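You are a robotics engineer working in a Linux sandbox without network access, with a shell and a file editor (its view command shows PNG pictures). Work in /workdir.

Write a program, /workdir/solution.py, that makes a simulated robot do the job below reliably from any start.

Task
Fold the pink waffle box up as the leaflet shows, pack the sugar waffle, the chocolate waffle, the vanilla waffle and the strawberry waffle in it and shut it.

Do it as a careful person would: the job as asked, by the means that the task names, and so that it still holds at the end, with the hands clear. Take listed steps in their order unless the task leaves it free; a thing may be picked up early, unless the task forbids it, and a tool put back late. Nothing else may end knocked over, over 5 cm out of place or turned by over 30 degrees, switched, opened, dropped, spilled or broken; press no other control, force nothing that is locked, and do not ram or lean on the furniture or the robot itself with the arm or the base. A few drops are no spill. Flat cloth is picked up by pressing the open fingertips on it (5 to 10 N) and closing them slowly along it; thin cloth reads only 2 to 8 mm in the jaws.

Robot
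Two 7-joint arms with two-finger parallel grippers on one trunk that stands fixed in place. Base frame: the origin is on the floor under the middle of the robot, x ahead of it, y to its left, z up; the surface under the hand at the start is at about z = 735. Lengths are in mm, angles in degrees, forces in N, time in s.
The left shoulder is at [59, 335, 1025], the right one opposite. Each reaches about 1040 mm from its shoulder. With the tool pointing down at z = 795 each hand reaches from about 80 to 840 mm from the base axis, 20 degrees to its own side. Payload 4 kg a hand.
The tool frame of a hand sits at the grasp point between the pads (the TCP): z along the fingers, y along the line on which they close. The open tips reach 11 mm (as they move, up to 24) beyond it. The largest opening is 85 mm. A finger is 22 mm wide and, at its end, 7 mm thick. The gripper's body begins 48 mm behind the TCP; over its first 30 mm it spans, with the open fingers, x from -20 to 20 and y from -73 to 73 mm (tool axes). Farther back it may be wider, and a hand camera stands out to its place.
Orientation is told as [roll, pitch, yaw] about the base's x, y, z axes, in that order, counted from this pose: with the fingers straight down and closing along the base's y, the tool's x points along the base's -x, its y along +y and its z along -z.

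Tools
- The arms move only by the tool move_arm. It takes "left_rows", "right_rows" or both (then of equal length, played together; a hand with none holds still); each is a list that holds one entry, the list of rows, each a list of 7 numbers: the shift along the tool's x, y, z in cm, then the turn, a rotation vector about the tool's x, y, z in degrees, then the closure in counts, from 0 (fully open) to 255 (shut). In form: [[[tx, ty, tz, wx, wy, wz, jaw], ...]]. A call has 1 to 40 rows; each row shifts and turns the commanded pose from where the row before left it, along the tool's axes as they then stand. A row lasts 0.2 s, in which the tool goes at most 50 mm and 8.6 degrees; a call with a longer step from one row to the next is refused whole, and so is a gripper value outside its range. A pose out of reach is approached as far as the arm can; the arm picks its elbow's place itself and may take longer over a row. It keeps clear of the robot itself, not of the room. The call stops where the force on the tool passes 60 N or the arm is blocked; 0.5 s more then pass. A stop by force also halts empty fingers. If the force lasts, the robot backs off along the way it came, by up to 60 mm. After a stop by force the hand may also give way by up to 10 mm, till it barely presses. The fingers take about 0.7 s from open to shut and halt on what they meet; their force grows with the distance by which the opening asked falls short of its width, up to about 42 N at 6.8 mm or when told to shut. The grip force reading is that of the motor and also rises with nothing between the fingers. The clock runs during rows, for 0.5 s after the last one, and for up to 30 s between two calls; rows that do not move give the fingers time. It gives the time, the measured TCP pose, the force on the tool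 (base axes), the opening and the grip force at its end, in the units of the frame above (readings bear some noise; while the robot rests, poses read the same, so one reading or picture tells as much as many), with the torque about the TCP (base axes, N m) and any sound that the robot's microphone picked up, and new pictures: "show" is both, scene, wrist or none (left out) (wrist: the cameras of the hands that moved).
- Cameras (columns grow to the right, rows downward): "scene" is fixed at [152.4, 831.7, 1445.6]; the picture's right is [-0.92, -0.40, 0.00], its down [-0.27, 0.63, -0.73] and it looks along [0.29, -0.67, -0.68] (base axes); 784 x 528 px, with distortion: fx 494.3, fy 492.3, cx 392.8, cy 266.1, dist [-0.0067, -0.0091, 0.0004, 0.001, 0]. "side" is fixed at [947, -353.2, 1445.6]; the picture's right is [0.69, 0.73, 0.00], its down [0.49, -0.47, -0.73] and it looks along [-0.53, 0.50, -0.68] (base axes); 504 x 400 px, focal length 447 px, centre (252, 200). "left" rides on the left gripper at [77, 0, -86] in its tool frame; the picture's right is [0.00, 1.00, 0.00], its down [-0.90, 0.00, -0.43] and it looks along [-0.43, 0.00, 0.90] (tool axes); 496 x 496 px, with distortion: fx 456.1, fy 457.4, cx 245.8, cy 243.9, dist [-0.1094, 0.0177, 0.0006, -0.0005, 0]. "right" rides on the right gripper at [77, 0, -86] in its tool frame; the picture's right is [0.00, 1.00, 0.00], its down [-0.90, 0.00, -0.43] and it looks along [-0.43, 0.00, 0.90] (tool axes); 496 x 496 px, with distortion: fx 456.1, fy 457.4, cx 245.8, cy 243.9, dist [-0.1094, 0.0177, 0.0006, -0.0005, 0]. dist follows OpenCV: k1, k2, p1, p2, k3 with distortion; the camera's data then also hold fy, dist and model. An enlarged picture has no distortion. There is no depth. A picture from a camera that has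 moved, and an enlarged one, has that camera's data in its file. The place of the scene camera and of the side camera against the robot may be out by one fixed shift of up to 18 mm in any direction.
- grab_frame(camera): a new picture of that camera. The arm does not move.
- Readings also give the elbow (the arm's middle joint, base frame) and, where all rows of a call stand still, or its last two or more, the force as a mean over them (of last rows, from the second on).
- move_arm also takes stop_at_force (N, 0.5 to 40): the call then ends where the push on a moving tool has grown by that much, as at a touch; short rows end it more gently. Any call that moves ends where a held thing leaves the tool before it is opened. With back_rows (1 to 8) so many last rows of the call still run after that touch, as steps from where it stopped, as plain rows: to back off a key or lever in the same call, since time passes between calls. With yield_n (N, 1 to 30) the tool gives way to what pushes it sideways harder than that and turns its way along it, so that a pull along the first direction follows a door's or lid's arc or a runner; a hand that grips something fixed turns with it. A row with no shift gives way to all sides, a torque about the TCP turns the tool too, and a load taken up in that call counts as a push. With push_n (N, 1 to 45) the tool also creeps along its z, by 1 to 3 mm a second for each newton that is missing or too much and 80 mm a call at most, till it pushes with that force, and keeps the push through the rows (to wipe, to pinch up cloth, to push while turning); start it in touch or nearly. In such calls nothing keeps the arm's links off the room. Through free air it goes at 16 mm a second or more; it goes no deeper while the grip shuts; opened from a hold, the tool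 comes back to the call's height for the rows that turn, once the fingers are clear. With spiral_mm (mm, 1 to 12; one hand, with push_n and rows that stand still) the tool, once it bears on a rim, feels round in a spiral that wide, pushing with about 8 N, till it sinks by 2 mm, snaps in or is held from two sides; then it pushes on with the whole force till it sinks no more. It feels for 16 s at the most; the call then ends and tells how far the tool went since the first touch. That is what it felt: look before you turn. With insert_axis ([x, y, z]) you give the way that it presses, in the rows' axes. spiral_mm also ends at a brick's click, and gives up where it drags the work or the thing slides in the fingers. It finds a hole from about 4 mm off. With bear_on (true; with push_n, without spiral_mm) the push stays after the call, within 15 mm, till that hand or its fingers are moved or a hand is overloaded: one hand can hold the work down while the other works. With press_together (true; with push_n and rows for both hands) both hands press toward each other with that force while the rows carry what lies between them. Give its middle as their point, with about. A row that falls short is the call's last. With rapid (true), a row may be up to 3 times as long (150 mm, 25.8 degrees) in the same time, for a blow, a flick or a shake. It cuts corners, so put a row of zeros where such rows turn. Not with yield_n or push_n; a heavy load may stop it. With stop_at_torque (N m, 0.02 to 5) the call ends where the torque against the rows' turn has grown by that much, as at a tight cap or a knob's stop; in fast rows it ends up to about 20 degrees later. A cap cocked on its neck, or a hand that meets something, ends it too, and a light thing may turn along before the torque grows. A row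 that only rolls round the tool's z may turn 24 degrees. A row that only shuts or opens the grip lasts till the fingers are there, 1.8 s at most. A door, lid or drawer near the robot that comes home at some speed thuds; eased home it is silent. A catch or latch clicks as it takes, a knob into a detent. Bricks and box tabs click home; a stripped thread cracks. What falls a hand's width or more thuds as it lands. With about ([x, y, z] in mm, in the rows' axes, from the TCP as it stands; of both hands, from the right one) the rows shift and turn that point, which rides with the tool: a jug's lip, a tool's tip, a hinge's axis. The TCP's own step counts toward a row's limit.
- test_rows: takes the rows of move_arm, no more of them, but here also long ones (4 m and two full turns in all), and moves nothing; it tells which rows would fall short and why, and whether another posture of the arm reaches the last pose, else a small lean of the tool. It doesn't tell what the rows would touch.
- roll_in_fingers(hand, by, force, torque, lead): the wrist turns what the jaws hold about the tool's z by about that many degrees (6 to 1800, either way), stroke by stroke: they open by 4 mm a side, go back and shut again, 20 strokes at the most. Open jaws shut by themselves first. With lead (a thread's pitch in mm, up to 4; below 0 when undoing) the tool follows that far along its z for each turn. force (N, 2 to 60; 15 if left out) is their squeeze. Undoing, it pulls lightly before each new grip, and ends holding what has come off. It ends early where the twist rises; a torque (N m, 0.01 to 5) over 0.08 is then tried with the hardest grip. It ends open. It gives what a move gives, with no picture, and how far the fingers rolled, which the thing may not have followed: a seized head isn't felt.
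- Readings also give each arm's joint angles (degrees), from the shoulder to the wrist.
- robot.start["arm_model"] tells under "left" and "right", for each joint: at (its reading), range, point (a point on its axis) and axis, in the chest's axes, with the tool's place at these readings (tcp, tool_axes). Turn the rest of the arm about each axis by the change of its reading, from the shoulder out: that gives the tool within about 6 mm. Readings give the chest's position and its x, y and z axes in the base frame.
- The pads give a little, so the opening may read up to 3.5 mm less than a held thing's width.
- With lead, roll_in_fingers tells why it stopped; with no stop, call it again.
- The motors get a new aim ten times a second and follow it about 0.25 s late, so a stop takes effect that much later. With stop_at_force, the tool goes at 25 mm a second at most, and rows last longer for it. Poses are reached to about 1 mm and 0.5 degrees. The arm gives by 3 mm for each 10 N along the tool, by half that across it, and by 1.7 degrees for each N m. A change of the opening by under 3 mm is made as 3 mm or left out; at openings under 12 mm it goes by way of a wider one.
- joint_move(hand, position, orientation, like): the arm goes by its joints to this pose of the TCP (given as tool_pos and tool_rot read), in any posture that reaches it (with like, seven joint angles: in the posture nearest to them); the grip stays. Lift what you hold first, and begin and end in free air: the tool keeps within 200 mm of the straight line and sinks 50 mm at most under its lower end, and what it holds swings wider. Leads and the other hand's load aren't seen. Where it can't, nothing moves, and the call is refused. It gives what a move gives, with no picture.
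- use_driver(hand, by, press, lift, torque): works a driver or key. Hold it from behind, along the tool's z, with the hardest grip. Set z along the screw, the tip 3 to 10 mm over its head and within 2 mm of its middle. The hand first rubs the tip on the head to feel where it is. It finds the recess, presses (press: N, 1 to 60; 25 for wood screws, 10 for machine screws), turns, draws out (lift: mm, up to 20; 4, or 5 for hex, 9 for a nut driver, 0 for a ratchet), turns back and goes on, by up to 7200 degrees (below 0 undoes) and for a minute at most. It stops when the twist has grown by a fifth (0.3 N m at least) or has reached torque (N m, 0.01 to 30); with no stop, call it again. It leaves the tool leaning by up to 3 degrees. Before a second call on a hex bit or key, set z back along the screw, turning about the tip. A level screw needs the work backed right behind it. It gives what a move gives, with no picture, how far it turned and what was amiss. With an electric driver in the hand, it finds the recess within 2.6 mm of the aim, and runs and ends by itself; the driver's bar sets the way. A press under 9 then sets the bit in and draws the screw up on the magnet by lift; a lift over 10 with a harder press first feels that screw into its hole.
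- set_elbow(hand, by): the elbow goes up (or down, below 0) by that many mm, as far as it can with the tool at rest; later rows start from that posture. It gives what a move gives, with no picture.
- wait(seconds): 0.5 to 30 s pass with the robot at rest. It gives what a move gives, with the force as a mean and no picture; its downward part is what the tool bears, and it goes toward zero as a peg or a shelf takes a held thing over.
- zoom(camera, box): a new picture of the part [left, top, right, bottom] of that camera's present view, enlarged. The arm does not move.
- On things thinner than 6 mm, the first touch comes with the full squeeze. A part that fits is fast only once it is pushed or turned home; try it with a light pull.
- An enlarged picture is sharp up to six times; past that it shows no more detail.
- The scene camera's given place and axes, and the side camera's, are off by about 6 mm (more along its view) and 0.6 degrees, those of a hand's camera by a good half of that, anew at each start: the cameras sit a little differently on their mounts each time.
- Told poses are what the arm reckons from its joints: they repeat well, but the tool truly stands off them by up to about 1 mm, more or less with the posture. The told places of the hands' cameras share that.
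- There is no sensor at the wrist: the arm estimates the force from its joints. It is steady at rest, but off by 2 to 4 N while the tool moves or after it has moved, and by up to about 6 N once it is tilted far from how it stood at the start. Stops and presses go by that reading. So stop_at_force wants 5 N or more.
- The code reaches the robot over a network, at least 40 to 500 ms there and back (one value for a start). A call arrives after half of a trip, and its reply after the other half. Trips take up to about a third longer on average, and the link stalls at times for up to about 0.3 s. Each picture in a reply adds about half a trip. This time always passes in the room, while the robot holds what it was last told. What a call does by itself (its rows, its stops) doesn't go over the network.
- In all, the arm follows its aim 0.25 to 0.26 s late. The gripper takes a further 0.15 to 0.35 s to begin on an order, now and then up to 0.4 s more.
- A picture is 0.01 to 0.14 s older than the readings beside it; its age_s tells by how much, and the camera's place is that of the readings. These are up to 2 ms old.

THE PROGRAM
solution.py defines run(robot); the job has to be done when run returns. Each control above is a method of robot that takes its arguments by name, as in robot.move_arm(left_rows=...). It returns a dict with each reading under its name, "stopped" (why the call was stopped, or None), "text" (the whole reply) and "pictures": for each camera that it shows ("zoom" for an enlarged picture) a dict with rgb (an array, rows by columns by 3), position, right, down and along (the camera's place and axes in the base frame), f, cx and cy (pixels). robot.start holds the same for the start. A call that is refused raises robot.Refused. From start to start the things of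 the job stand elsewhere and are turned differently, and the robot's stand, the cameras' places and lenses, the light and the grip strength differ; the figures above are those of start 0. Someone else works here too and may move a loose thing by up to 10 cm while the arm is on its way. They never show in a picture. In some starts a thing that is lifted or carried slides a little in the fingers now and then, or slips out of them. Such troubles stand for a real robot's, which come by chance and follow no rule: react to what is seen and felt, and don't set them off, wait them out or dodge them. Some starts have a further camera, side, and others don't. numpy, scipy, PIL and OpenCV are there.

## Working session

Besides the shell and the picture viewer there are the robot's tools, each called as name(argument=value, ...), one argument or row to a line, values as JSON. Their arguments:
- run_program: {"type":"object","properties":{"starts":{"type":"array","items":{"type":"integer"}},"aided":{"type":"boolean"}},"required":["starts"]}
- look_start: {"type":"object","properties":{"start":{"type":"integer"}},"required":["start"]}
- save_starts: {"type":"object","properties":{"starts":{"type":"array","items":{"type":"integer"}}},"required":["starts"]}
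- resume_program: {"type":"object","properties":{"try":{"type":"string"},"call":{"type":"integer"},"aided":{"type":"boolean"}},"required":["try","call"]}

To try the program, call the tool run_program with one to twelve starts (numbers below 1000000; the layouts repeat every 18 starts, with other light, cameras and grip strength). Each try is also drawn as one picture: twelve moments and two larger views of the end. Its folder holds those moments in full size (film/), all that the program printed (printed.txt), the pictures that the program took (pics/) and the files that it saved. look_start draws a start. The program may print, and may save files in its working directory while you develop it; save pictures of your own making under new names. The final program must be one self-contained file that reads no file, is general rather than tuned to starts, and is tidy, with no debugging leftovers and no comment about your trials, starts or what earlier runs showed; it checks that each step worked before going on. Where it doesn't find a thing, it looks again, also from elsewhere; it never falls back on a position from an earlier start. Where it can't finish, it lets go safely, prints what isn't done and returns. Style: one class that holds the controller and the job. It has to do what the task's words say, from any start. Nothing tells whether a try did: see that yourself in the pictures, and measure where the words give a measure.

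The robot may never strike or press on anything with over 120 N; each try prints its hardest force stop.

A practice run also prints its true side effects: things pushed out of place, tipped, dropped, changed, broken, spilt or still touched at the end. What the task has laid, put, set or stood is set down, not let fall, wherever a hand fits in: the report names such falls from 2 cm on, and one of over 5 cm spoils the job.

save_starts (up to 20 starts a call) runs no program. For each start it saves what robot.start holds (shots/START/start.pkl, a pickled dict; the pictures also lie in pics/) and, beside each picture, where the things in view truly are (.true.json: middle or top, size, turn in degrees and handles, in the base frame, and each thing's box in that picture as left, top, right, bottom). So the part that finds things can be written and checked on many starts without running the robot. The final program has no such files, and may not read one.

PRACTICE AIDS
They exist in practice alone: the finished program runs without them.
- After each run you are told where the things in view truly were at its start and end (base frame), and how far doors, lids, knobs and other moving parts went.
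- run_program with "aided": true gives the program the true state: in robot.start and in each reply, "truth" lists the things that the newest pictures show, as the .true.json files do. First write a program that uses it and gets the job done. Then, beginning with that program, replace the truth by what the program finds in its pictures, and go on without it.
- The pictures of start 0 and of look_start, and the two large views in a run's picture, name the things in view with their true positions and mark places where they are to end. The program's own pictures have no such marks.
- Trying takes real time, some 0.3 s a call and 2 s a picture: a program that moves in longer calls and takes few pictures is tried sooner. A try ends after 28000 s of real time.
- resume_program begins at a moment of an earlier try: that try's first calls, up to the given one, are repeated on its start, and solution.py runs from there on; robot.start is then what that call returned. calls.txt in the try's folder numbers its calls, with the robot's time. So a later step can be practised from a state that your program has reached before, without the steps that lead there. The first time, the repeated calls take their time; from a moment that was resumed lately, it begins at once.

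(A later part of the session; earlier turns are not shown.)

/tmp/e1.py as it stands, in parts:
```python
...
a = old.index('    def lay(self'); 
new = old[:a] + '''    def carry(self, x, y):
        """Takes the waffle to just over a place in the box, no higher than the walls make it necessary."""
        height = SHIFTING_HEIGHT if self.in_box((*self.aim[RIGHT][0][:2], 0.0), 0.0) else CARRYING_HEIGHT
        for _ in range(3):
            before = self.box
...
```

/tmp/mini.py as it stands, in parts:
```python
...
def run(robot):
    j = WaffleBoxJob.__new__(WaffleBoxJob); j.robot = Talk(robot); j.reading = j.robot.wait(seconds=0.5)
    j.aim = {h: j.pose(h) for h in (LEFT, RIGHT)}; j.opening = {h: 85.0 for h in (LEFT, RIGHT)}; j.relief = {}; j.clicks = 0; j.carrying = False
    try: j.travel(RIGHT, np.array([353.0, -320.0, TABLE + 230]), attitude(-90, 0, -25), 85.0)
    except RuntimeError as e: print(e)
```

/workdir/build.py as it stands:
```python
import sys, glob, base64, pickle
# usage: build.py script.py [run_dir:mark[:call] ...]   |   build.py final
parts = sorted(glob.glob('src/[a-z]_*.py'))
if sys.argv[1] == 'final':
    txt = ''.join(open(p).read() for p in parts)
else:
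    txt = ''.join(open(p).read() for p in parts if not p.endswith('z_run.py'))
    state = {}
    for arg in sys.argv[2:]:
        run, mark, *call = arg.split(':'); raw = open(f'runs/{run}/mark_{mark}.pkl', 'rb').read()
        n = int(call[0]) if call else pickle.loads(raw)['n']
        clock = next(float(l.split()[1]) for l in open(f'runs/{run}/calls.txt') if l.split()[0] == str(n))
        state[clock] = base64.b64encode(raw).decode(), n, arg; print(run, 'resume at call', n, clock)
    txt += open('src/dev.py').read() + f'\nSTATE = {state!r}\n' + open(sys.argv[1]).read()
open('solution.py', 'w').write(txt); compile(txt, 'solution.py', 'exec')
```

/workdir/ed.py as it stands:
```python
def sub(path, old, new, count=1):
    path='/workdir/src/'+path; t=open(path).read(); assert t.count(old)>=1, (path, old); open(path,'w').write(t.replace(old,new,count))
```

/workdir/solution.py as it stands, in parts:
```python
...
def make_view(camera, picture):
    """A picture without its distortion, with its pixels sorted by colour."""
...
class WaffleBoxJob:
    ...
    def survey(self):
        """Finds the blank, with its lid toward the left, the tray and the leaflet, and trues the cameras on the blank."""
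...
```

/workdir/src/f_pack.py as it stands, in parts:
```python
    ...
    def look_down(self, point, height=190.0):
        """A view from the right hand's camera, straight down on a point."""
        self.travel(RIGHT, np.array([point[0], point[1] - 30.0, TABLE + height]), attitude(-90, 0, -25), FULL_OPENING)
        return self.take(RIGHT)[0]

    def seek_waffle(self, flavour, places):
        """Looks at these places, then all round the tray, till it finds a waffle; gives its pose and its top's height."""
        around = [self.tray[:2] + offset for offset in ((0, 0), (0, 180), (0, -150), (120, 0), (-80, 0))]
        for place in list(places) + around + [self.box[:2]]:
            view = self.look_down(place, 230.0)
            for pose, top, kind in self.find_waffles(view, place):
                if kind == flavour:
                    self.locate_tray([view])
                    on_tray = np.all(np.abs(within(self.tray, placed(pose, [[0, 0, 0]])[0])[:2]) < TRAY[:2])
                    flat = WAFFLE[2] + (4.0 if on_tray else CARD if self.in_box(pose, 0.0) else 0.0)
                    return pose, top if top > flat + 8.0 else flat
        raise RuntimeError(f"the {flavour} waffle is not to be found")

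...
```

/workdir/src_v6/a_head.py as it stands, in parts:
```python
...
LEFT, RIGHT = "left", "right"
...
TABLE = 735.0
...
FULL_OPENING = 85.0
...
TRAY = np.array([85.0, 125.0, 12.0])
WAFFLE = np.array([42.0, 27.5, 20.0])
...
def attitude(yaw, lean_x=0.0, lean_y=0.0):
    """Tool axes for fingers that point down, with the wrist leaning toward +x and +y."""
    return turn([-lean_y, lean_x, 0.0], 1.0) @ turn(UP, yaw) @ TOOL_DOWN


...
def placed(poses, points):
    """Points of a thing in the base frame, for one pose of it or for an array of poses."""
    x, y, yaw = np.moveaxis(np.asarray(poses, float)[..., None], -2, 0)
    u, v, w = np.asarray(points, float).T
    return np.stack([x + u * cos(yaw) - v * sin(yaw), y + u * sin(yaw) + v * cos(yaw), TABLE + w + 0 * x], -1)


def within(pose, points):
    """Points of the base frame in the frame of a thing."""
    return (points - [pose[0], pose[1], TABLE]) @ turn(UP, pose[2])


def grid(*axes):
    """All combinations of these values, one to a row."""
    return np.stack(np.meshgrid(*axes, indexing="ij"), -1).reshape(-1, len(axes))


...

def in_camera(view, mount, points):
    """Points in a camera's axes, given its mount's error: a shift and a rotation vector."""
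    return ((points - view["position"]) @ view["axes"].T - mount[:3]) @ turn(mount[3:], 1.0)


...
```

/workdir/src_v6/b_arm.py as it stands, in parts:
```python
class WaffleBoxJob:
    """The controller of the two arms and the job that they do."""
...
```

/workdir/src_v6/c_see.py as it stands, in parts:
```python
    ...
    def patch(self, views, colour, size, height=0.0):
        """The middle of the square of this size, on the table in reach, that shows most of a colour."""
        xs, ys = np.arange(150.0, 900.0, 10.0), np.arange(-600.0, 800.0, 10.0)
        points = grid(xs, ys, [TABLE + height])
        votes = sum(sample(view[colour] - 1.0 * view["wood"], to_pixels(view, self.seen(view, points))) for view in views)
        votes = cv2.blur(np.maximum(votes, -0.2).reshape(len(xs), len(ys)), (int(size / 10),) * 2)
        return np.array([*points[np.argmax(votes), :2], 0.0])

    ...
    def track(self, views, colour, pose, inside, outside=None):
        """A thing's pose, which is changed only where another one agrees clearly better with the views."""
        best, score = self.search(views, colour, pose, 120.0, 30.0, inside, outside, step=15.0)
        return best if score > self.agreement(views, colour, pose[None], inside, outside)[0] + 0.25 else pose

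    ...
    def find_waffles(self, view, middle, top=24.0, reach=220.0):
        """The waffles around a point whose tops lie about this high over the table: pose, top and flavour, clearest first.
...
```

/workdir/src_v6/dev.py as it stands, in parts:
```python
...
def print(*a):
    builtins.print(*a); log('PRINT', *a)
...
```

resume_program(
  try="069_start3017",
  call=328,
)

```text
start 3017: the program ran to its end; ended at 725 s after 2 calls; force stops 0; side effects: none; picture: runs/070_start3017/film.png
truly, at the start (base frame, mm): pink waffle box middle [405.0, 115.0, 736.0], turned 18.0 degrees; sugar waffle middle [406.0, -247.0, 749.0], turned 75.0 degrees; pink waffle box inside top [404.0, 116.0, 737.0], turned 18.0 degrees; chocolate waffle middle [334.0, -225.0, 749.0], turned 70.0 degrees; vanilla waffle middle [373.0, -356.0, 749.0], turned 72.0 degrees; strawberry waffle middle [300.0, -334.0, 749.0], turned 76.0 degrees; pink waffle box front wall middle [440.0, 10.0, 736.0], turned to -0.0 degrees (shut 90.0, open 0.0); pink waffle box wall top middle [448.0, -15.0, 736.0], turned to -0.0 degrees (shut 90.0, open 0.0); pink waffle box right side middle [529.0, 156.0, 736.0], turned to 0.0 degrees (shut 90.0, open 0.0); pink waffle box right front ear middle [564.0, 50.0, 736.0], turned to -0.0 degrees (shut 90.0, open 0.0); pink waffle box inner wall middle [456.0, -41.0, 736.0], turned to -0.0 degrees (shut 90.0, open 0.0); waffle tray middle [353.0, -290.0, 741.0], turned -17.0 degrees; pink waffle box back wall middle [370.0, 219.0, 736.0], turned to -0.0 degrees (shut 90.0, open 0.0); pink waffle box left side middle [281.0, 74.0, 736.0], turned to 0.0 degrees (shut 90.0, open 0.0); pink waffle box left front ear middle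 [316.0, -32.0, 736.0], turned to -0.0 degrees (shut 90.0, open 0.0); pink waffle box right back ear middle [494.0, 260.0, 736.0], turned to 0.0 degrees (shut 90.0, open 0.0)
truly, at the end (base frame, mm): pink waffle box middle [487.0, 49.0, 736.0], turned -1.0 degrees; sugar waffle middle [406.0, -247.0, 749.0], turned 75.0 degrees; pink waffle box inside top [487.0, 50.0, 737.0], turned -1.0 degrees; chocolate waffle middle [334.0, -225.0, 749.0], turned 70.0 degrees; vanilla waffle middle [373.0, -356.0, 749.0], turned 72.0 degrees; strawberry waffle middle [300.0, -334.0, 749.0], turned 76.0 degrees; pink waffle box lid flap middle [490.0, 306.0, 878.0], turned to 58.8 degrees (shut 90.0, open 0.0); pink waffle box lid middle [489.0, 241.0, 811.0], turned to -0.8 degrees (shut 90.0, open 0.0); pink waffle box left lid wing middle [387.0, 234.0, 829.0], turned to 89.9 degrees (shut 90.0, open 0.0); pink waffle box right lid wing middle [591.0, 231.0, 829.0], turned to 90.1 degrees (shut 90.0, open 0.0); waffle tray middle [353.0, -290.0, 741.0], turned -17.0 degrees; pink waffle box back wall middle [488.0, 154.0, 750.0], turned to 35.7 degrees (shut 90.0, open 0.0); pink waffle box left back ear middle [408.0, 134.0, 761.0], turned to 86.0 degrees (shut 90.0, open 0.0); pink waffle box right back ear middle [568.0, 132.0, 760.0], turned to 86.9 degrees (shut 90.0, open 0.0); pink waffle box right side middle [593.0, 48.0, 761.0], turned to 90.6 degrees (shut 90.0, open 0.0); pink waffle box left side middle [380.0, 50.0, 761.0], turned to 89.0 degrees (shut 90.0, open 0.0)
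truly, parts that move: pink waffle box front wall turns from 90 (shut) to 0 (open) degrees: -0 at the start, -0 to 90.5 on the way, 89.5 at the end; pink waffle box wall top turns from 90 (shut) to 0 (open) degrees: -0 at the start, -0 to 99.8 on the way, 83.4 at the end; pink waffle box right side turns from 90 (shut) to 0 (open) degrees: 0 at the start, 0 to 139.5 on the way, 90.6 at the end; pink waffle box right front ear turns from 90 (shut) to 0 (open) degrees: -0 at the start, -7.7 to 146.9 on the way, 89.6 at the end; pink waffle box inner wall turns from 90 (shut) to 0 (open) degrees: -0 at the start, -0 to 108.3 on the way, 95.7 at the end; pink waffle box back wall turns from 90 (shut) to 0 (open) degrees: -0 at the start, -0.2 to 90.6 on the way, 35.7 at the end; pink waffle box left side turns from 90 (shut) to 0 (open) degrees: 0 at the start, 0 to 140 on the way, 89 at the end; pink waffle box left front ear turns from 90 (shut) to 0 (open) degrees: -0 at the start, -8.6 to 147.7 on the way, 89.6 at the end
wait [] None [488.8, 18.8, 924.7] [-0.3, 25.1, -90.1] [22.3, 32.2, -6.7, 92.3, -26.0, 46.8, 78.8] [268.8, -249.9, 1381.0] [0.0, -0.1, 1024.7]
move_arm [] None [353.1, -320.0, 965.3] [0.2, 24.8, -90.0] [-20.1, 9.2, 2.8, 118.8, -26.0, 64.4, 126.9] [122.1, -357.8, 1440.0] [0.0, -0.1, 1024.7]
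```

save_starts(
  starts=[3017],
)

```text
shots/3017: start.pkl, pics/000_scene.true.json, pics/000_right.true.json, pics/000_left.true.json, pics/000_side.true.json
```

```bash
cd /workdir; sed -n 1,197p src/c_see.py; cat runs/069_start3017/pics/$(ls runs/069_start3017/pics | sed -n 3p) | head -c 700; ls runs/069_start3017/pics/*.png | head -24 | xargs -n1 basename | tr '\n' ' '
```

```text
    # ---------------------------------------------------------------- finding things

    def seen(self, view, points):
        """Points of the base frame in the axes of a view's camera."""
        return in_camera(view, self.mounts[view["camera"]], points)

    def agreement(self, views, colour, poses, inside, outside=None):
        """For each pose of a thing: how well its points show in its colour, and those around it as table."""
        score = np.zeros(len(poses))
        for view in views:
            own, wood = view[colour].astype(np.float32), view["wood"].astype(np.float32)
            for points, image in ((inside, own - 2 * wood), (outside, 0.5 * wood - own)):
                for first in range(0, len(poses) * (points is not None), 5000):
                    pixels = to_pixels(view, self.seen(view, placed(poses[first:first + 5000], points)))
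                    score[first:first + 5000] += sample(image, pixels).mean(1)
        return score

    def search(self, views, colour, around, reach, swing, inside, outside=None, step=12.0):
        """The pose of a thing that agrees best with the views, and how well it does."""
        best = np.asarray(around, float)
        for _ in range(3):
            poses = best + grid(steps(reach, step), steps(reach, step), steps(swing, step / 3))
            score = self.agreement(views, colour, poses, inside, outside)
            best = poses[np.argmax(score - 1e-5 * np.linalg.norm(poses - best, axis=1))]
            reach, swing, step = 1.5 * step, step / 2, step / 3
        return best, score.max()

    def patch(self, views, colour, size, height=0.0):
        """The middle of the square of this size, on the table in reach, that shows most of a colour."""
        xs, ys = np.arange(150.0, 900.0, 10.0), np.arange(-600.0, 800.0, 10.0)
        points = grid(xs, ys, [TABLE + height])
        votes = sum(sample(view[colour] - 1.0 * view["wood"], to_pixels(view, self.seen(view, points))) for view in views)
        votes = cv2.blur(np.maximum(votes, -0.2).reshape(len(xs), len(ys)), (int(size / 10),) * 2)
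        return np.array([*points[np.argmax(votes), :2], 0.0])

    def box_points(self, **changes):
        """Points all over the box as it is folded now, or with some angles changed, in the box frame."""
        panels, points, _ = edge_points(24.0)
        middles = np.array([[*outline.mean(0), 0.0] for *_, outline in PANELS.values()])
        return folded({**self.angles, **changes}, panels, points + 0.05 * (middles[panels] - points))

    def box_mask(self, view):
        """The pixels of a view that the box should cover."""
        faces = [np.c_[outline, np.full(len(outline), side * CARD / 2)] @ axes.T + origin
                 for axes, origin, (*_, outline) in zip(*panel_frames(self.angles), PANELS.values()) for side in (-1, 1)]
        return silhouette(view, [self.seen(view, placed(self.box, face)) for face in faces])

    def outline_matches(self, view, reach):
        """Pairs the box's outline, as it should show, with the nearest edges between pink and table.

        Gives the points' panels, their places in them, the outline's normals and the edges' pixels.
        """
        panels, points, directions = edge_points(5.0)

        def shown(which, local):
            return self.seen(view, placed(self.box, folded(self.angles, which, local)))

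        mask = self.box_mask(view)
        middle = shown(panels, points)
        pixels = to_pixels(view, middle)
        normals = (to_pixels(view, shown(panels, points + directions)) - pixels)[:, ::-1] * (1, -1)
        normals /= np.linalg.norm(normals, axis=1, keepdims=True) + 1e-9
        normals *= np.sign(sample(mask, pixels - 4 * normals) - sample(mask, pixels + 4 * normals))[:, None]
        face = np.sign(np.sum((to_pixels(view, shown(panels, points + UP)) - pixels) * normals, 1))
        points = points + face[:, None] * CARD / 2 * UP
        pixels = to_pixels(view, shown(panels, points))
        keep = (middle[:, 2] > 40) & (sample(mask, pixels + 2 * normals) < 0.2) & (sample(mask, pixels - 4 * normals) > 0.8)
        keep &= sample(mask, pixels + 7 * normals) < 0.2

        scale = view["lens"][0, 0] / np.maximum(middle[:, 2], 40.0)
        fringe = (FRINGE * scale + 0.3)[:, None] * normals
        offsets = steps(min(45.0, np.max(scale[keep], initial=1.0) * reach + 2.0), 1.0)
        line = (pixels + fringe)[:, None] + offsets[:, None] * normals[:, None]
        level = sample(view["yellowness"], line) - 0.33
        inward = (2.5 + 1.5 * scale)[:, None, None] * normals[:, None]
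        edge = (level < 0) & (np.roll(level, -1, 1) >= 0) & (np.abs(offsets) < scale[:, None] * reach + 1.0)
        edge &= (sample(view["pink"], line - inward) > 0.9) & (sample(view["wood"], line + 3 * normals[:, None]) > 0.9)
        edge[:, -1] = False
        rows = np.flatnonzero(keep & edge.any(1))
        nearest = np.argmin(np.where(edge, np.abs(offsets + 0.5), np.inf), 1)[rows]
        offset = offsets[nearest] + level[rows, nearest] / (level[rows, nearest] - level[rows, nearest + 1])
        return panels[rows], points[rows], normals[rows], pixels[rows] + offset[:, None] * normals[rows]

    def fit_box(self, views, creases=(), cameras=(), reaches=(12.0, 6.0, 3.0)):
        """Fits the box's pose, the angles of some creases and the mounts of some cameras to its outline.

        Gives the length of outline that agrees.
        """
        def state():
            return np.r_[self.box, [self.angles[name] for name in creases], *[self.mounts[name] for name in cameras]]

        def adopt(values):
            self.box = values[:3].copy()
            self.angles.update(zip(creases, values[3:]))
            self.mounts.update(zip(cameras, values[3 + len(creases):].reshape(-1, 6).copy()))

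        def misses(values):
            adopt(values)
            result = []
            for view, (panels, points, normals, pixels) in zip(views, matches):
                shown = self.seen(view, placed(self.box, folded(self.angles, panels, points)))
                scale = view["lens"][0, 0] / shown[:, 2]
                result.append(np.sum((to_pixels(view, shown) - pixels) * normals, 1) / np.hypot(0.8, 0.7 * scale))
            return np.concatenate(result)

        expected = np.r_[state()[:3 + len(creases)], np.zeros(6 * len(cameras))]
        doubt = np.r_[3.0, 3.0, 1.0, [4.0] * len(creases), *[MOUNT_DOUBT[name in (LEFT, RIGHT)] for name in cameras]]
        for reach in reaches:
            matches = [self.outline_matches(view, reach) for view in views]
            softness = max(1.0, reach / 4)
            fit = least_squares(lambda values: np.r_[soften(misses(values), softness), (values - expected) / doubt],
                                state(), method="lm", diff_step=1e-5, x_scale=doubt, ftol=1e-4)
            agreeing = np.abs(misses(fit.x)) < 1.5
        return 5.0 * agreeing.sum()

    def true_cameras(self, views):
        """Fits the cameras' mounts to the box's outline: first on the hands, then the fixed ones, which may be far off."""
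        near = [view for view in views if view["camera"] in (LEFT, RIGHT)]
        self.box, _ = self.search(near, "pink", self.box, 60.0, 8.0, self.box_points())
        self.fit_box(near, cameras=(LEFT, RIGHT), reaches=(25.0, 12.0))
        for camera in self.mounts.keys() - {LEFT, RIGHT}:
            own = [view for view in views if view["camera"] == camera]
            shown, _ = self.search(own, "pink", self.box, 72.0, 0.0, self.box_points())
            self.mounts[camera][:3] += own[0]["axes"][:, :2] @ (self.box - shown)[:2]
        self.fit_box(views, cameras=list(self.mounts), reaches=(12.0, 12.0, 6.0, 3.0))

    def take(self, *cameras):
        """New views from these cameras, or from all."""
        return [make_view(name, self.robot.grab_frame(camera=name)["pictures"][name]) for name in cameras or self.mounts]

    def track(self, views, colour, pose, inside, outside=None):
        """A thing's pose, which is changed only where another one agrees clearly better with the views."""
        best, score = self.search(views, colour, pose, 120.0, 30.0, inside, outside, step=15.0)
        return best if score > self.agreement(views, colour, pose[None], inside, outside)[0] + 0.25 else pose

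    def on_table_colour(self, view):
        """The share of the box's points that a view shows as table, of those that it shows as table or box."""
        pixels = to_pixels(view, self.seen(view, placed(self.box, self.box_points())))
        wood, pink = sample(view["wood"], pixels).sum(), sample(view["pink"], pixels).sum()
        return wood / (wood + pink + 30.0)

    def scan_crease(self, views, crease):
        """Sets a crease to the angle with which the box covers most pink and least table."""
        expected, scores = self.angles[crease], {}
        for angle in np.r_[expected, np.arange(0.0, 125.0, 8.0)]:
            self.angles[crease] = angle
            scores[angle] = -2.0 * abs(angle - expected)
            for view in views:
                mask = self.box_mask(view).astype(bool)
                area = (np.linalg.norm(view["position"] - self.at(0, 0, 0)) / view["lens"][0, 0]) ** 2
                scores[angle] += min(area, 1.5) * (int(view["pink"][mask].sum()) - int(view["wood"][mask].sum()))
        self.angles[crease] = max(scores, key=scores.get)

    def locate_box(self, views, creases=()):
        """Updates the box's pose and the angles of these creases; tells whether the views bear them out.

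        A lid that is nearly shut has no outline of its own, so its angle is told only by what it covers.
        """
        for crease in creases:
            self.scan_crease(views, crease)
        before = self.box
        self.box = self.track(views, "pink", self.box, self.box_points())
        if self.box is not before:
            self.fit_box(views, reaches=(25.0, 12.0))
            for crease in creases:
                self.scan_crease(views, crease)
        raised = [crease for crease in PANELS if crease in (*creases, "floor") and crease != "lid" and self.angles[crease] > 0.0]
        outline = self.fit_box(views, raised)
        return outline > 400.0 and max(map(self.on_table_colour, views)) < 0.3

    def locate_tray(self, views):
        """Finds the tray, or follows it if it has been moved."""
        ring = np.vstack([grid(np.linspace(-0.9, 0.9, 10), [-1, 1], [1]), grid([-1, 1], np.linspace(-0.9, 0.9, 10), [1])])
        points = np.vstack([ring * (TRAY - (4, 4, 2)), ring * (TRAY - (12, 12, 7))]), ring * (TRAY + (10, 10, -12))
        if self.tray is None:
            pose, score = self.search(views, "blue", self.patch(views, "blue", 200.0), 110.0, 90.0, *points)
            self.tray = pose if score > 0.6 else None
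        else:
            self.tray = self.track(views, "blue", self.tray, *points)

    def locate_leaflet(self, views):
        """Finds the leaflet, or follows it if it has been moved."""
        across = np.linspace(-1, 1, 13) * (LEAFLET_HALF_WIDTH - 4)
        face = grid(across, [3.0, 8.0, 50.0, 110.0])
        points = np.c_[LEAFLET_SLOPE * face[:, 1], face], grid([-5.0, -20.0], across, [0.0])
        if self.leaflet is None:
            middle = self.patch([view for view in views if view["camera"] in (LEFT, RIGHT)], "white", 200.0)
            pose, score = self.search(views, "white", middle - (100.0, 0.0, 0.0), 200.0, 45.0, *points, step=18.0)
            self.leaflet = pose if score > 0.6 else None
        else:
            self.leaflet = self.track(views, "white", self.leaflet, *points)

    def locate_neighbours(self, views):
        self.locate_tray(views)
        self.locate_leaflet(views)

{"position": [477.3, -439.8, 1094.8], "right": [-0.0033, 1.0, 0.0002], "down": [0.9023, 0.0028, 0.4311], "along": [0.4311, 0.0015, -0.9023], "f": 456.1, "cx": 245.8, "cy": 243.9, "fy": 457.4, "dist": [-0.1094, 0.0177, 0.0006, -0.0005, 0], "model": "radial", "age_s": 0.135}000_left.png 000_right.png 000_scene.png 000_side.png 004_left.png 005_right.png 008_left.png 010_left.png 014_scene.png 015_right.png 016_left.png 017_side.png 020_right.png 021_scene.png 022_right.png 023_left.png 024_side.png 028_left.png 029_right.png 032_left.png 034_left.png 038_scene.png 039_right.png 040_left.png 
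```

```bash
cd /workdir; python3 build.py final; ls runs/069_start3017/pics/*.png | head -48 | xargs -n1 basename | tr '\n' ' '; cat > rep.py <<'EOF'
import json,glob,pickle,numpy as np,cv2,sys,os
import solution as S
np.set_printoptions(precision=2,suppress=True,linewidth=200)
def pics(run):
    out=[]
    for f in sorted(glob.glob(f'runs/{run}/pics/*.json')):
        n,cam=os.path.basename(f)[:-5].split('_'); out.append((int(n),cam,f))
    return out
def load(f):
    d=json.load(open(f)); d['rgb']=cv2.imread(f[:-4]+'png')[...,::-1]; return d
class Fake:
    class Refused(Exception): pass
    def __init__(s,run):
        s.p=pics(run); s.start=dict(pickle.load(open('shots/3017/start.pkl','rb')))
        s.start['pictures']={c:load(f) for c in ('scene','right','left','side') for n,cc,f in s.p if n==0 and cc==c}; s.p=[x for x in s.p if x[0]]; s.i=0
    def grab_frame(s,camera):
        n,c,f=s.p[s.i]; s.i+=1; assert c==camera,(n,c,camera); return {'pictures':{c:load(f)}}
class J(S.WaffleBoxJob):
    def travel(s,h,g,a,*r,**k): s.aim[h]=(g,a)
    swing_to=travel
    talk=True
    def search(s,views,colour,around,*a,**k):
        r=super().search(views,colour,around,*a,**k)
        if colour!='pink' and s.talk: print('  search',colour,len(views),around,'->',r[0],round(r[1],2))
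        return r
if __name__=='__main__':
    j=J(Fake(sys.argv[1])); j.survey(); print(j.box,j.tray,j.leaflet,j.robot.p[j.robot.i][0]); print(j.mounts)
EOF
python3 rep.py 069_start3017; python3 - <<'EOF'
import sys; sys.path.insert(0,'/workdir')
from rep import *
P=pics('069_start3017'); sel=[p for p in P if (p[0],p[1]) in ((0,'scene'),(0,'right'),(0,'side'),(5,'right'),(20,'right'),(29,'right'))]
ims=[]
for n,c,f in sel:
    v=S.make_view(c,load(f)); im=v['rgb'].copy(); o=im.copy(); o[v['blue']]=(0,255,255)
    ims.append(np.vstack([cv2.resize(x,(260,260)) for x in (im,o)]))
cv2.imwrite('/tmp/a.png',np.hstack(ims)[...,::-1])
EOF
```

```text
000_left.png 000_right.png 000_scene.png 000_side.png 004_left.png 005_right.png 008_left.png 010_left.png 014_scene.png 015_right.png 016_left.png 017_side.png 020_right.png 021_scene.png 022_right.png 023_left.png 024_side.png 028_left.png 029_right.png 032_left.png 034_left.png 038_scene.png 039_right.png 040_left.png 041_side.png 044_right.png 047_scene.png 048_right.png 049_left.png 050_side.png 055_scene.png 056_right.png 057_left.png 058_side.png 072_scene.png 073_right.png 074_left.png 075_side.png 079_scene.png 080_right.png 081_left.png 082_side.png 089_scene.png 090_right.png 091_left.png 092_side.png 094_scene.png 095_right.png   search blue 13 [450. 790.   0.] -> [390.   792.67  47.11] 0.51
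  search white 13 [650. 100.   0.] -> [636.   -20.    -3.33] 4.64
  search blue 13 [530. 790.   0.] -> [628.67 831.33 -40.44] 0.74
  search white 13 [650. 100.   0.] -> [636.   -16.    -3.33] 2.64
[404.56 114.57  18.4 ] [628.67 831.33 -40.44] [636.   -16.    -3.33] 47
{'scene': array([-1.04, 12.78,  6.78, -0.06, -0.34,  0.14]), 'right': array([-2.78, -0.4 , -3.11,  0.19, -0.04, -0.12]), 'left': array([-1.54,  2.06, -1.  ,  0.44,  0.04, -0.3 ]), 'side': array([-2.03,  8.03, -9.85, -0.17, -0.01, -0.19])}
```

View /tmp/a.png

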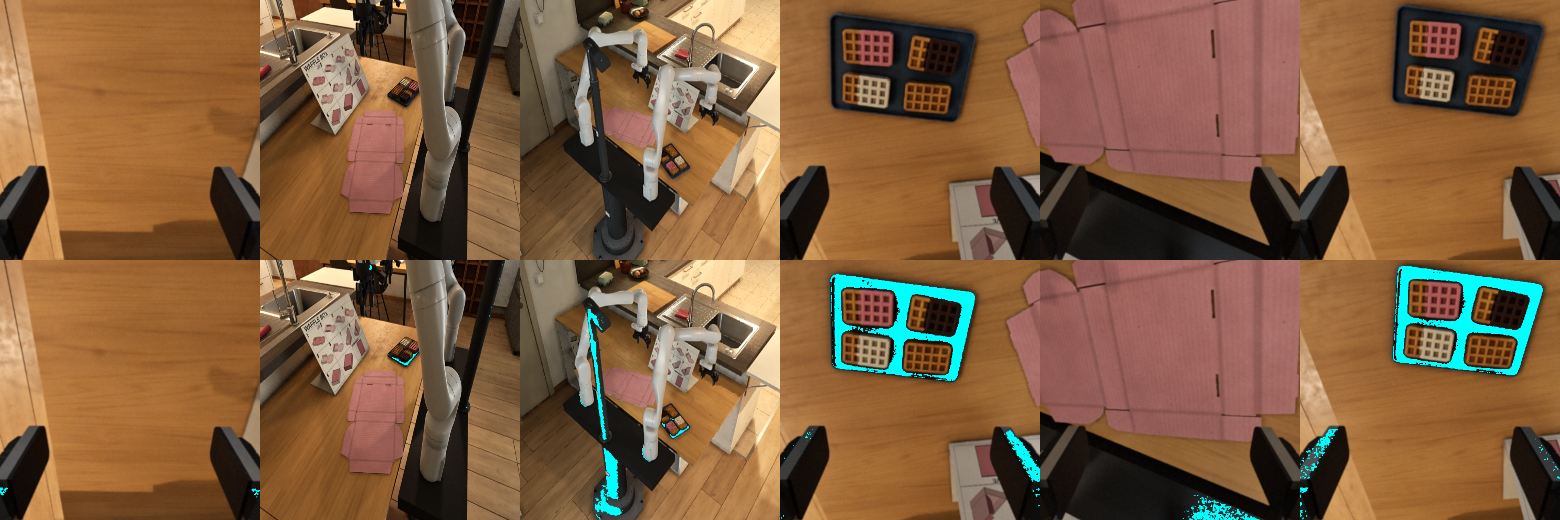

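```bash
cd /workdir; ls shots | wc -l; ls shots | sort -n | tr '\n' ' ' | cut -c1-600; echo; cat > /tmp/e3.py <<'EOF'
import sys; sys.path.insert(0,'/workdir')
from ed import sub
sub('c_see.py', '''        """Finds the tray, or follows it if it has been moved."""''', '''        """Finds the tray, where a hand's camera shows something blue with waffles on it, or follows it if it has been moved."""''')
sub('c_see.py', '''        if self.tray is None:
            pose, score = self.search(views, "blue", self.patch(views, "blue", 200.0), 110.0, 90.0, *points)
            self.tray = pose if score > 0.6 else None
        else:
            self.tray = self.track(views, "blue", self.tray, *points)
''', '''        if self.tray is not None:
            self.tray = self.track(views, "blue", self.tray, *points)
            return
        for view in filter(on_hand, views):
            middle = view["position"] + view["axes"][2] * (TABLE - view["position"][2]) / view["axes"][2, 2]
            waffles = [pose for pose, *_ in self.find_waffles(view, middle, reach=300.0)]
            if len(waffles) > 1:
                pose, score = self.search(views, "blue", np.mean(waffles, 0), 110.0, 90.0, *points)
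                if score > 0.6 and sum(map(lambda waffle: lies_on(pose, waffle), waffles)) > 1:
                    self.tray = pose
                    return
''')
sub('c_see.py', '''sum(map(lambda waffle: lies_on(pose, waffle), waffles))''', '''sum(on_tray(pose, waffle) for waffle in waffles)''')
sub('c_see.py', '''near = [view for view in views if view["camera"] in (LEFT, RIGHT)]''', '''near = list(filter(on_hand, views))''')
sub('c_see.py', '''self.patch([view for view in views if view["camera"] in (LEFT, RIGHT)], "white", 200.0)''', '''self.patch(filter(on_hand, views), "white", 200.0)''')
sub('a_head.py', '''def grid(*axes):''', '''def on_tray(tray, pose):
    """Whether a pose lies within the tray's outline."""
    return bool(np.all(np.abs(within(tray, np.array([*pose[:2], TABLE]))[:2]) < TRAY[:2]))


def grid(*axes):''')
sub('a_head.py', '''def in_camera(view, mount, points):''', '''def on_hand(view):
    return view["camera"] in (LEFT, RIGHT)


def in_camera(view, mount, points):''')
sub('f_pack.py', '''                    on_tray = np.all(np.abs(within(self.tray, placed(pose, [[0, 0, 0]])[0])[:2]) < TRAY[:2])
                    flat = WAFFLE[2] + (4.0 if on_tray else''', '''                    flat = WAFFLE[2] + (4.0 if on_tray(self.tray, pose) else''')
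sub('f_pack.py', '''        """A view from the right hand's camera, straight down on a point."""
        self.travel(RIGHT, np.array([point[0], point[1] - 30.0, TABLE + height]), attitude(-90, 0, -25), FULL_OPENING)''', '''        """A view from the right hand's camera, straight down on a point, or as near to that as the left hand allows."""
        y = min(point[1] - 30.0, self.aim[LEFT][0][1] - 215.0)
        self.travel(RIGHT, np.array([point[0], y, TABLE + height]), attitude(-90, 0, -25), FULL_OPENING)''')
EOF
python3 /tmp/e3.py; python3 build.py final; cat > rep_all.py <<'EOF'
from rep import *
import re,time,io,contextlib
from multiprocessing import Pool
def one(run):
    cv2.setNumThreads(1)
    try:
        j=J(Fake(run)); sc={}
        def search(views,colour,*a,**k):
            r=S.WaffleBoxJob.search(j,views,colour,*a,**k); sc[colour]=round(r[1],1); return r
        j.search=search; W=[]; fw=j.find_waffles
        def f(*a,**k):
            r=fw(*a,**k); W.append(len(r)); return r
        j.find_waffles=f; t=time.process_time()
        j.survey(); n=int(run.split('start')[1])
        return n%18, f"{n%18:2d} {run} tray {np.round(j.tray[:2]).astype(int)} {j.tray[2]%180:.0f} {sc['blue']} leaf {np.round(j.leaflet).astype(int)} {sc['white']} pics {j.robot.i} W{W} {time.process_time()-t:.0f}s"
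    except Exception as e: return 99, f'{run} {e!r}'
if __name__=='__main__':
    runs=[os.path.basename(r) for p in sys.argv[1:] for r in sorted(glob.glob(f'runs/{p}_start*'))]
    for _,l in sorted(Pool(os.cpu_count()).map(one,runs)): print(l)
EOF
nproc; OMP_NUM_THREADS=1 python3 rep_all.py 056 060 068 069
```

```text
19
0 1 2 3 4 5 6 7 8 9 10 11 12 13 14 15 16 17 3017 

2
 0 056_start2016 tray [ 475 -164] 50 4.4 leaf [696 122   5] 7.4 pics 9 W[3] 7s
 0 068_start3006 tray [ 471 -164] 50 6.2 leaf [692 122   4] 6.9 pics 9 W[4] 7s
 1 056_start2017 tray [ 407 -218] 43 5.2 leaf [644 126  -2] 6.4 pics 9 W[2] 7s
 1 068_start3007 tray [ 401 -218] 44 4.8 leaf [642 118  -2] 5.9 pics 9 W[1, 0, 0, 4] 9s
 2 056_start2018 tray [ 484 -173] 65 4.4 leaf [688 186  -1] 6.4 pics 9 W[3] 7s
 2 068_start3008 tray [ 485 -176] 66 7.1 leaf [690 184   0] 6.0 pics 9 W[4] 7s
 3 056_start2019 tray [395 -53] 81 4.6 leaf [696 296  -1] 6.7 pics 9 W[2] 7s
 3 068_start3009 tray [396 -50] 82 5.4 leaf [696 298  -1] 6.4 pics 9 W[1, 0, 0, 4] 9s
 4 056_start2020 tray [ 409 -288] 106 6.0 leaf [642 136  -3] 5.6 pics 9 W[1, 0, 0, 4] 9s
 4 068_start3010 tray [ 413 -285] 106 4.6 leaf [638 144  -3] 7.5 pics 9 W[0, 1, 0, 4] 9s
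 5 056_start2021 tray [ 371 -183] 143 5.1 leaf [648  32   3] 3.5 pics 9 W[0, 0, 0, 4] 9s
 5 068_start3011 tray [ 373 -183] 143 4.2 leaf [642 100   3] 6.3 pics 9 W[1, 0, 0, 4] 9s
 6 056_start2022 tray [ 531 -139] 20 5.4 leaf [734 248  -5] 7.1 pics 9 W[2] 7s
 6 068_start3012 tray [ 532 -138] 20 5.2 leaf [734 250  -4] 6.2 pics 9 W[4] 7s
 7 056_start2023 tray [ 457 -189] 72 5.3 leaf [702 178  13] 2.3 pics 9 W[2] 7s
 7 068_start3013 tray [ 452 -188] 72 4.9 leaf [702 180  13] 4.8 pics 9 W[3] 7s
 8 056_start2024 tray [ 480 -153] 45 4.7 leaf [694 120  -7] 4.8 pics 9 W[4] 6s
 8 068_start3014 tray [ 480 -153] 46 5.4 leaf [684  26  -7] 4.4 pics 9 W[3] 7s
 9 060_start2025 tray [ 419 -134] 63 5.0 leaf [642 294  -5] 6.7 pics 9 W[2] 7s
 9 069_start3015 tray [ 419 -133] 63 5.1 leaf [636 268  -5] 5.4 pics 9 W[4] 7s
10 060_start2026 tray [ 465 -120] 14 6.1 leaf [690 266  -3] 4.4 pics 9 W[4] 7s
10 069_start3016 tray [ 467 -122] 14 7.1 leaf [686 206  -2] 6.6 pics 9 W[4] 7s
11 060_start2027 tray [ 353 -293] 163 5.9 leaf [636 -24  -3] 4.6 pics 9 W[2] 7s
11 069_start3017 tray [ 351 -291] 163 2.4 leaf [636 -20  -3] 4.6 pics 9 W[0, 0, 0, 4] 9s
12 060_start2028 tray [ 450 -169] 162 4.8 leaf [698 246   7] 5.6 pics 9 W[3] 7s
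12 069_start3018 tray [ 451 -171] 162 6.3 leaf [698 252   6] 7.2 pics 9 W[3] 7s
13 060_start2029 tray [ 460 -127] 21 8.0 leaf [694  70   4] 5.8 pics 9 W[3] 7s
13 069_start3019 tray [ 464 -130] 21 5.6 leaf [694  70   4] 5.4 pics 9 W[1, 0, 0, 4] 9s
14 060_start2030 tray [ 420 -172] 158 3.1 leaf [686 156  11] 6.2 pics 9 W[2] 7s
14 069_start3020 tray [ 419 -172] 157 7.7 leaf [688 128  11] 7.7 pics 9 W[2] 7s
15 060_start2031 tray [ 390 -296] 23 4.9 leaf [708  78 -18] 6.6 pics 9 W[0, 0, 0, 4] 9s
15 069_start3021 tray [ 392 -302] 23 5.1 leaf [706  78 -18] 6.9 pics 9 W[0, 0, 0, 4] 9s
16 060_start2032 tray [ 478 -163] 101 6.5 leaf [736 132  -2] 5.7 pics 9 W[4] 6s
16 069_start3022 tray [ 481 -164] 103 4.4 leaf [738 128  -1] 7.3 pics 9 W[4] 7s
17 060_start2033 tray [ 387 -207] 56 5.7 leaf [642 162  11] 7.6 pics 9 W[2] 7s
17 069_start3023 tray [ 387 -208] 56 5.3 leaf [640 162  11] 4.4 pics 9 W[2] 7s
```

```bash
cd /workdir; python3 - <<'EOF'
from rep import *
P=pics('069_start3016')
# single right-hand pictures in the packing phase
sel=[p for i,p in enumerate(P) if p[1]=='right' and p[0]>420 and P[i-1][1]!='scene']
print([p[0] for p in sel])
ims=[]
for n,c,f in sel[-21:]:
    im=cv2.resize(load(f)['rgb'],(220,220)); cv2.putText(im,str(n),(3,14),0,0.5,(255,255,0),1); ims.append(im)
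while len(ims)%7: ims.append(ims[0]*0)
cv2.imwrite('/tmp/a.png',np.vstack([np.hstack(ims[i:i+7]) for i in range(0,len(ims),7)])[...,::-1])
EOF
```

```text
[425, 427, 429, 431, 455, 457, 459, 461, 483, 485, 487, 489, 511, 527, 529, 531, 533, 545, 551]
```

View /tmp/a.png

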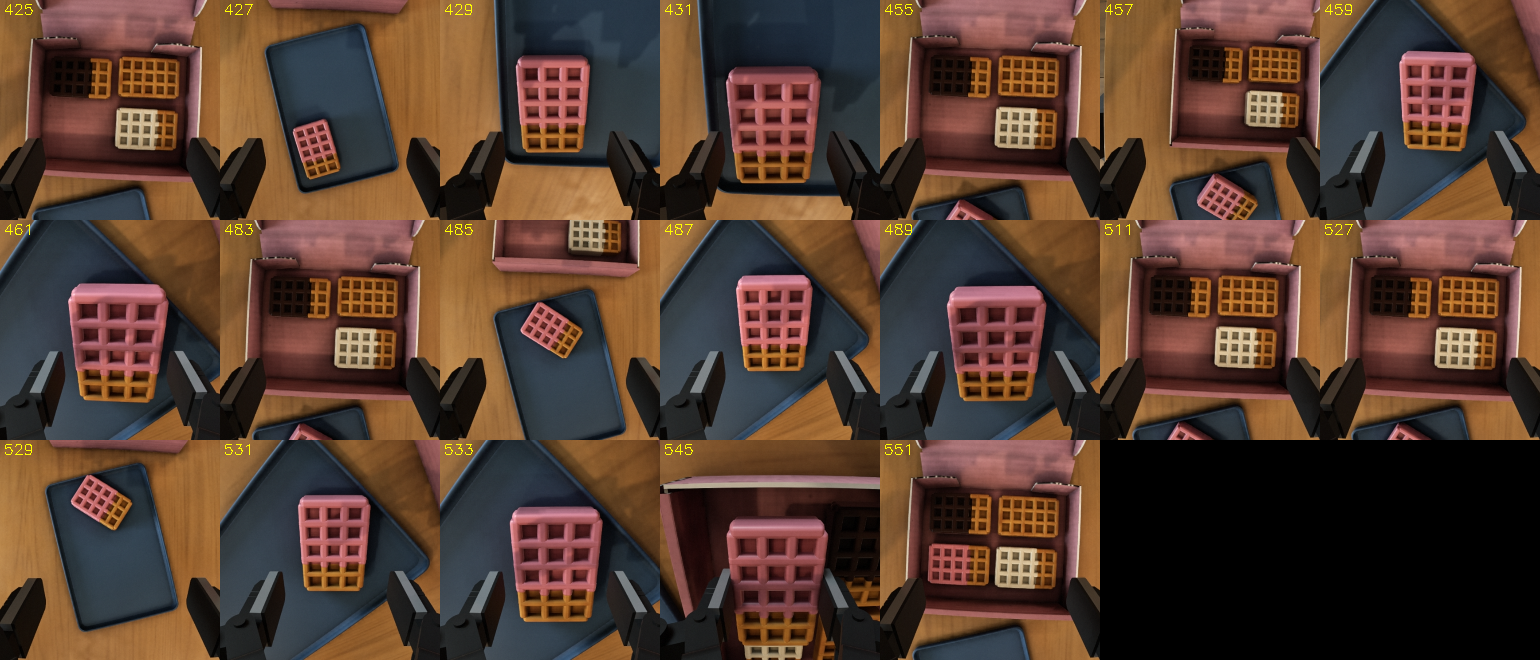

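save_starts(
  starts=[4000,4001,4002,4003,4004,4005,4006,4007,4008,4009,4010,4011,4012,4013,4014,4015,4016,4017,4018,4019],
)

```text
shots/4000: start.pkl, pics/000_scene.true.json, pics/000_right.true.json, pics/000_left.true.json, pics/000_side.true.json
shots/4001: start.pkl, pics/000_scene.true.json, pics/000_right.true.json, pics/000_left.true.json, pics/000_side.true.json
shots/4002: start.pkl, pics/000_scene.true.json, pics/000_right.true.json, pics/000_left.true.json, pics/000_side.true.json
shots/4003: start.pkl, pics/000_scene.true.json, pics/000_right.true.json, pics/000_left.true.json, pics/000_side.true.json
shots/4004: start.pkl, pics/000_scene.true.json, pics/000_right.true.json, pics/000_left.true.json, pics/000_side.true.json
shots/4005: start.pkl, pics/000_scene.true.json, pics/000_right.true.json, pics/000_left.true.json, pics/000_side.true.json
shots/4006: start.pkl, pics/000_scene.true.json, pics/000_right.true.json, pics/000_left.true.json, pics/000_side.true.json
shots/4007: start.pkl, pics/000_scene.true.json, pics/000_right.true.json, pics/000_left.true.json, pics/000_side.true.json
shots/4008: start.pkl, pics/000_scene.true.json, pics/000_right.true.json, pics/000_left.true.json, pics/000_side.true.json
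shots/4009: start.pkl, pics/000_scene.true.json, pics/000_right.true.json, pics/000_left.true.json, pics/000_side.true.json
shots/4010: start.pkl, pics/000_scene.true.json, pics/000_right.true.json, pics/000_left.true.json, pics/000_side.true.json
shots/4011: start.pkl, pics/000_scene.true.json, pics/000_right.true.json, pics/000_left.true.json, pics/000_side.true.json
shots/4012: start.pkl, pics/000_scene.true.json, pics/000_right.true.json, pics/000_left.true.json, pics/000_side.true.json
shots/4013: start.pkl, pics/000_scene.true.json, pics/000_right.true.json, pics/000_left.true.json, pics/000_side.true.json
shots/4014: start.pkl, pics/000_scene.true.json, pics/000_right.true.json, pics/000_left.true.json, pics/000_side.true.json
shots/4015: start.pkl, pics/000_scene.true.json, pics/000_right.true.json, pics/000_left.true.json, pics/000_side.true.json
shots/4016: start.pkl, pics/000_scene.true.json, pics/000_right.true.json, pics/000_left.true.json, pics/000_side.true.json
shots/4017: start.pkl, pics/000_scene.true.json, pics/000_right.true.json, pics/000_left.true.json, pics/000_side.true.json
shots/4018: start.pkl, pics/000_scene.true.json, pics/000_right.true.json, pics/000_left.true.json, pics/000_side.true.json
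shots/4019: start.pkl, pics/000_scene.true.json, pics/000_right.true.json, pics/000_left.true.json, pics/000_side.true.json
```

save_starts(
  starts=[4020,4021,4022,4023,4024,4025,4026,4027,4028,4029,4030,4031,4032,4033,4034,4035,4036,4037,4038,4039],
)

```text
shots/4020: start.pkl, pics/000_scene.true.json, pics/000_right.true.json, pics/000_left.true.json, pics/000_side.true.json
shots/4021: start.pkl, pics/000_scene.true.json, pics/000_right.true.json, pics/000_left.true.json, pics/000_side.true.json
shots/4022: start.pkl, pics/000_scene.true.json, pics/000_right.true.json, pics/000_left.true.json, pics/000_side.true.json
shots/4023: start.pkl, pics/000_scene.true.json, pics/000_right.true.json, pics/000_left.true.json, pics/000_side.true.json
shots/4024: start.pkl, pics/000_scene.true.json, pics/000_right.true.json, pics/000_left.true.json, pics/000_side.true.json
shots/4025: start.pkl, pics/000_scene.true.json, pics/000_right.true.json, pics/000_left.true.json, pics/000_side.true.json
shots/4026: start.pkl, pics/000_scene.true.json, pics/000_right.true.json, pics/000_left.true.json, pics/000_side.true.json
shots/4027: start.pkl, pics/000_scene.true.json, pics/000_right.true.json, pics/000_left.true.json, pics/000_side.true.json
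shots/4028: start.pkl, pics/000_scene.true.json, pics/000_right.true.json, pics/000_left.true.json, pics/000_side.true.json
shots/4029: start.pkl, pics/000_scene.true.json, pics/000_right.true.json, pics/000_left.true.json, pics/000_side.true.json
shots/4030: start.pkl, pics/000_scene.true.json, pics/000_right.true.json, pics/000_left.true.json, pics/000_side.true.json
shots/4031: start.pkl, pics/000_scene.true.json, pics/000_right.true.json, pics/000_left.true.json, pics/000_side.true.json
shots/4032: start.pkl, pics/000_scene.true.json, pics/000_right.true.json, pics/000_left.true.json, pics/000_side.true.json
shots/4033: start.pkl, pics/000_scene.true.json, pics/000_right.true.json, pics/000_left.true.json, pics/000_side.true.json
shots/4034: start.pkl, pics/000_scene.true.json, pics/000_right.true.json, pics/000_left.true.json, pics/000_side.true.json
shots/4035: start.pkl, pics/000_scene.true.json, pics/000_right.true.json, pics/000_left.true.json, pics/000_side.true.json
shots/4036: start.pkl, pics/000_scene.true.json, pics/000_right.true.json, pics/000_left.true.json, pics/000_side.true.json
shots/4037: start.pkl, pics/000_scene.true.json, pics/000_right.true.json, pics/000_left.true.json, pics/000_side.true.json
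shots/4038: start.pkl, pics/000_scene.true.json, pics/000_right.true.json, pics/000_left.true.json, pics/000_side.true.json
shots/4039: start.pkl, pics/000_scene.true.json, pics/000_right.true.json, pics/000_left.true.json, pics/000_side.true.json
```

save_starts(
  starts=[4040,4041,4042,4043,4044,4045,4046,4047,4048,4049,4050,4051,4052,4053,4054,4055,4056,4057,4058,4059],
)

```text
shots/4040: start.pkl, pics/000_scene.true.json, pics/000_right.true.json, pics/000_left.true.json, pics/000_side.true.json
shots/4041: start.pkl, pics/000_scene.true.json, pics/000_right.true.json, pics/000_left.true.json, pics/000_side.true.json
shots/4042: start.pkl, pics/000_scene.true.json, pics/000_right.true.json, pics/000_left.true.json, pics/000_side.true.json
shots/4043: start.pkl, pics/000_scene.true.json, pics/000_right.true.json, pics/000_left.true.json, pics/000_side.true.json
shots/4044: start.pkl, pics/000_scene.true.json, pics/000_right.true.json, pics/000_left.true.json, pics/000_side.true.json
shots/4045: start.pkl, pics/000_scene.true.json, pics/000_right.true.json, pics/000_left.true.json, pics/000_side.true.json
shots/4046: start.pkl, pics/000_scene.true.json, pics/000_right.true.json, pics/000_left.true.json, pics/000_side.true.json
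shots/4047: start.pkl, pics/000_scene.true.json, pics/000_right.true.json, pics/000_left.true.json, pics/000_side.true.json
shots/4048: start.pkl, pics/000_scene.true.json, pics/000_right.true.json, pics/000_left.true.json, pics/000_side.true.json
shots/4049: start.pkl, pics/000_scene.true.json, pics/000_right.true.json, pics/000_left.true.json, pics/000_side.true.json
shots/4050: start.pkl, pics/000_scene.true.json, pics/000_right.true.json, pics/000_left.true.json, pics/000_side.true.json
shots/4051: start.pkl, pics/000_scene.true.json, pics/000_right.true.json, pics/000_left.true.json, pics/000_side.true.json
shots/4052: start.pkl, pics/000_scene.true.json, pics/000_right.true.json, pics/000_left.true.json, pics/000_side.true.json
shots/4053: start.pkl, pics/000_scene.true.json, pics/000_right.true.json, pics/000_left.true.json, pics/000_side.true.json
shots/4054: start.pkl, pics/000_scene.true.json, pics/000_right.true.json, pics/000_left.true.json, pics/000_side.true.json
shots/4055: start.pkl, pics/000_scene.true.json, pics/000_right.true.json, pics/000_left.true.json, pics/000_side.true.json
shots/4056: start.pkl, pics/000_scene.true.json, pics/000_right.true.json, pics/000_left.true.json, pics/000_side.true.json
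shots/4057: start.pkl, pics/000_scene.true.json, pics/000_right.true.json, pics/000_left.true.json, pics/000_side.true.json
shots/4058: start.pkl, pics/000_scene.true.json, pics/000_right.true.json, pics/000_left.true.json, pics/000_side.true.json
shots/4059: start.pkl, pics/000_scene.true.json, pics/000_right.true.json, pics/000_left.true.json, pics/000_side.true.json
```

save_starts(
  starts=[4060,4061,4062,4063,4064,4065,4066,4067,4068,4069,4070,4071,4072,4073,4074,4075,4076,4077,4078,4079],
)

```text
shots/4060: start.pkl, pics/000_scene.true.json, pics/000_right.true.json, pics/000_left.true.json, pics/000_side.true.json
shots/4061: start.pkl, pics/000_scene.true.json, pics/000_right.true.json, pics/000_left.true.json, pics/000_side.true.json
shots/4062: start.pkl, pics/000_scene.true.json, pics/000_right.true.json, pics/000_left.true.json, pics/000_side.true.json
shots/4063: start.pkl, pics/000_scene.true.json, pics/000_right.true.json, pics/000_left.true.json, pics/000_side.true.json
shots/4064: start.pkl, pics/000_scene.true.json, pics/000_right.true.json, pics/000_left.true.json, pics/000_side.true.json
shots/4065: start.pkl, pics/000_scene.true.json, pics/000_right.true.json, pics/000_left.true.json, pics/000_side.true.json
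shots/4066: start.pkl, pics/000_scene.true.json, pics/000_right.true.json, pics/000_left.true.json, pics/000_side.true.json
shots/4067: start.pkl, pics/000_scene.true.json, pics/000_right.true.json, pics/000_left.true.json, pics/000_side.true.json
shots/4068: start.pkl, pics/000_scene.true.json, pics/000_right.true.json, pics/000_left.true.json, pics/000_side.true.json
shots/4069: start.pkl, pics/000_scene.true.json, pics/000_right.true.json, pics/000_left.true.json, pics/000_side.true.json
shots/4070: start.pkl, pics/000_scene.true.json, pics/000_right.true.json, pics/000_left.true.json, pics/000_side.true.json
shots/4071: start.pkl, pics/000_scene.true.json, pics/000_right.true.json, pics/000_left.true.json, pics/000_side.true.json
shots/4072: start.pkl, pics/000_scene.true.json, pics/000_right.true.json, pics/000_left.true.json, pics/000_side.true.json
shots/4073: start.pkl, pics/000_scene.true.json, pics/000_right.true.json, pics/000_left.true.json, pics/000_side.true.json
shots/4074: start.pkl, pics/000_scene.true.json, pics/000_right.true.json, pics/000_left.true.json, pics/000_side.true.json
shots/4075: start.pkl, pics/000_scene.true.json, pics/000_right.true.json, pics/000_left.true.json, pics/000_side.true.json
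shots/4076: start.pkl, pics/000_scene.true.json, pics/000_right.true.json, pics/000_left.true.json, pics/000_side.true.json
shots/4077: start.pkl, pics/000_scene.true.json, pics/000_right.true.json, pics/000_left.true.json, pics/000_side.true.json
shots/4078: start.pkl, pics/000_scene.true.json, pics/000_right.true.json, pics/000_left.true.json, pics/000_side.true.json
shots/4079: start.pkl, pics/000_scene.true.json, pics/000_right.true.json, pics/000_left.true.json, pics/000_side.true.json
```

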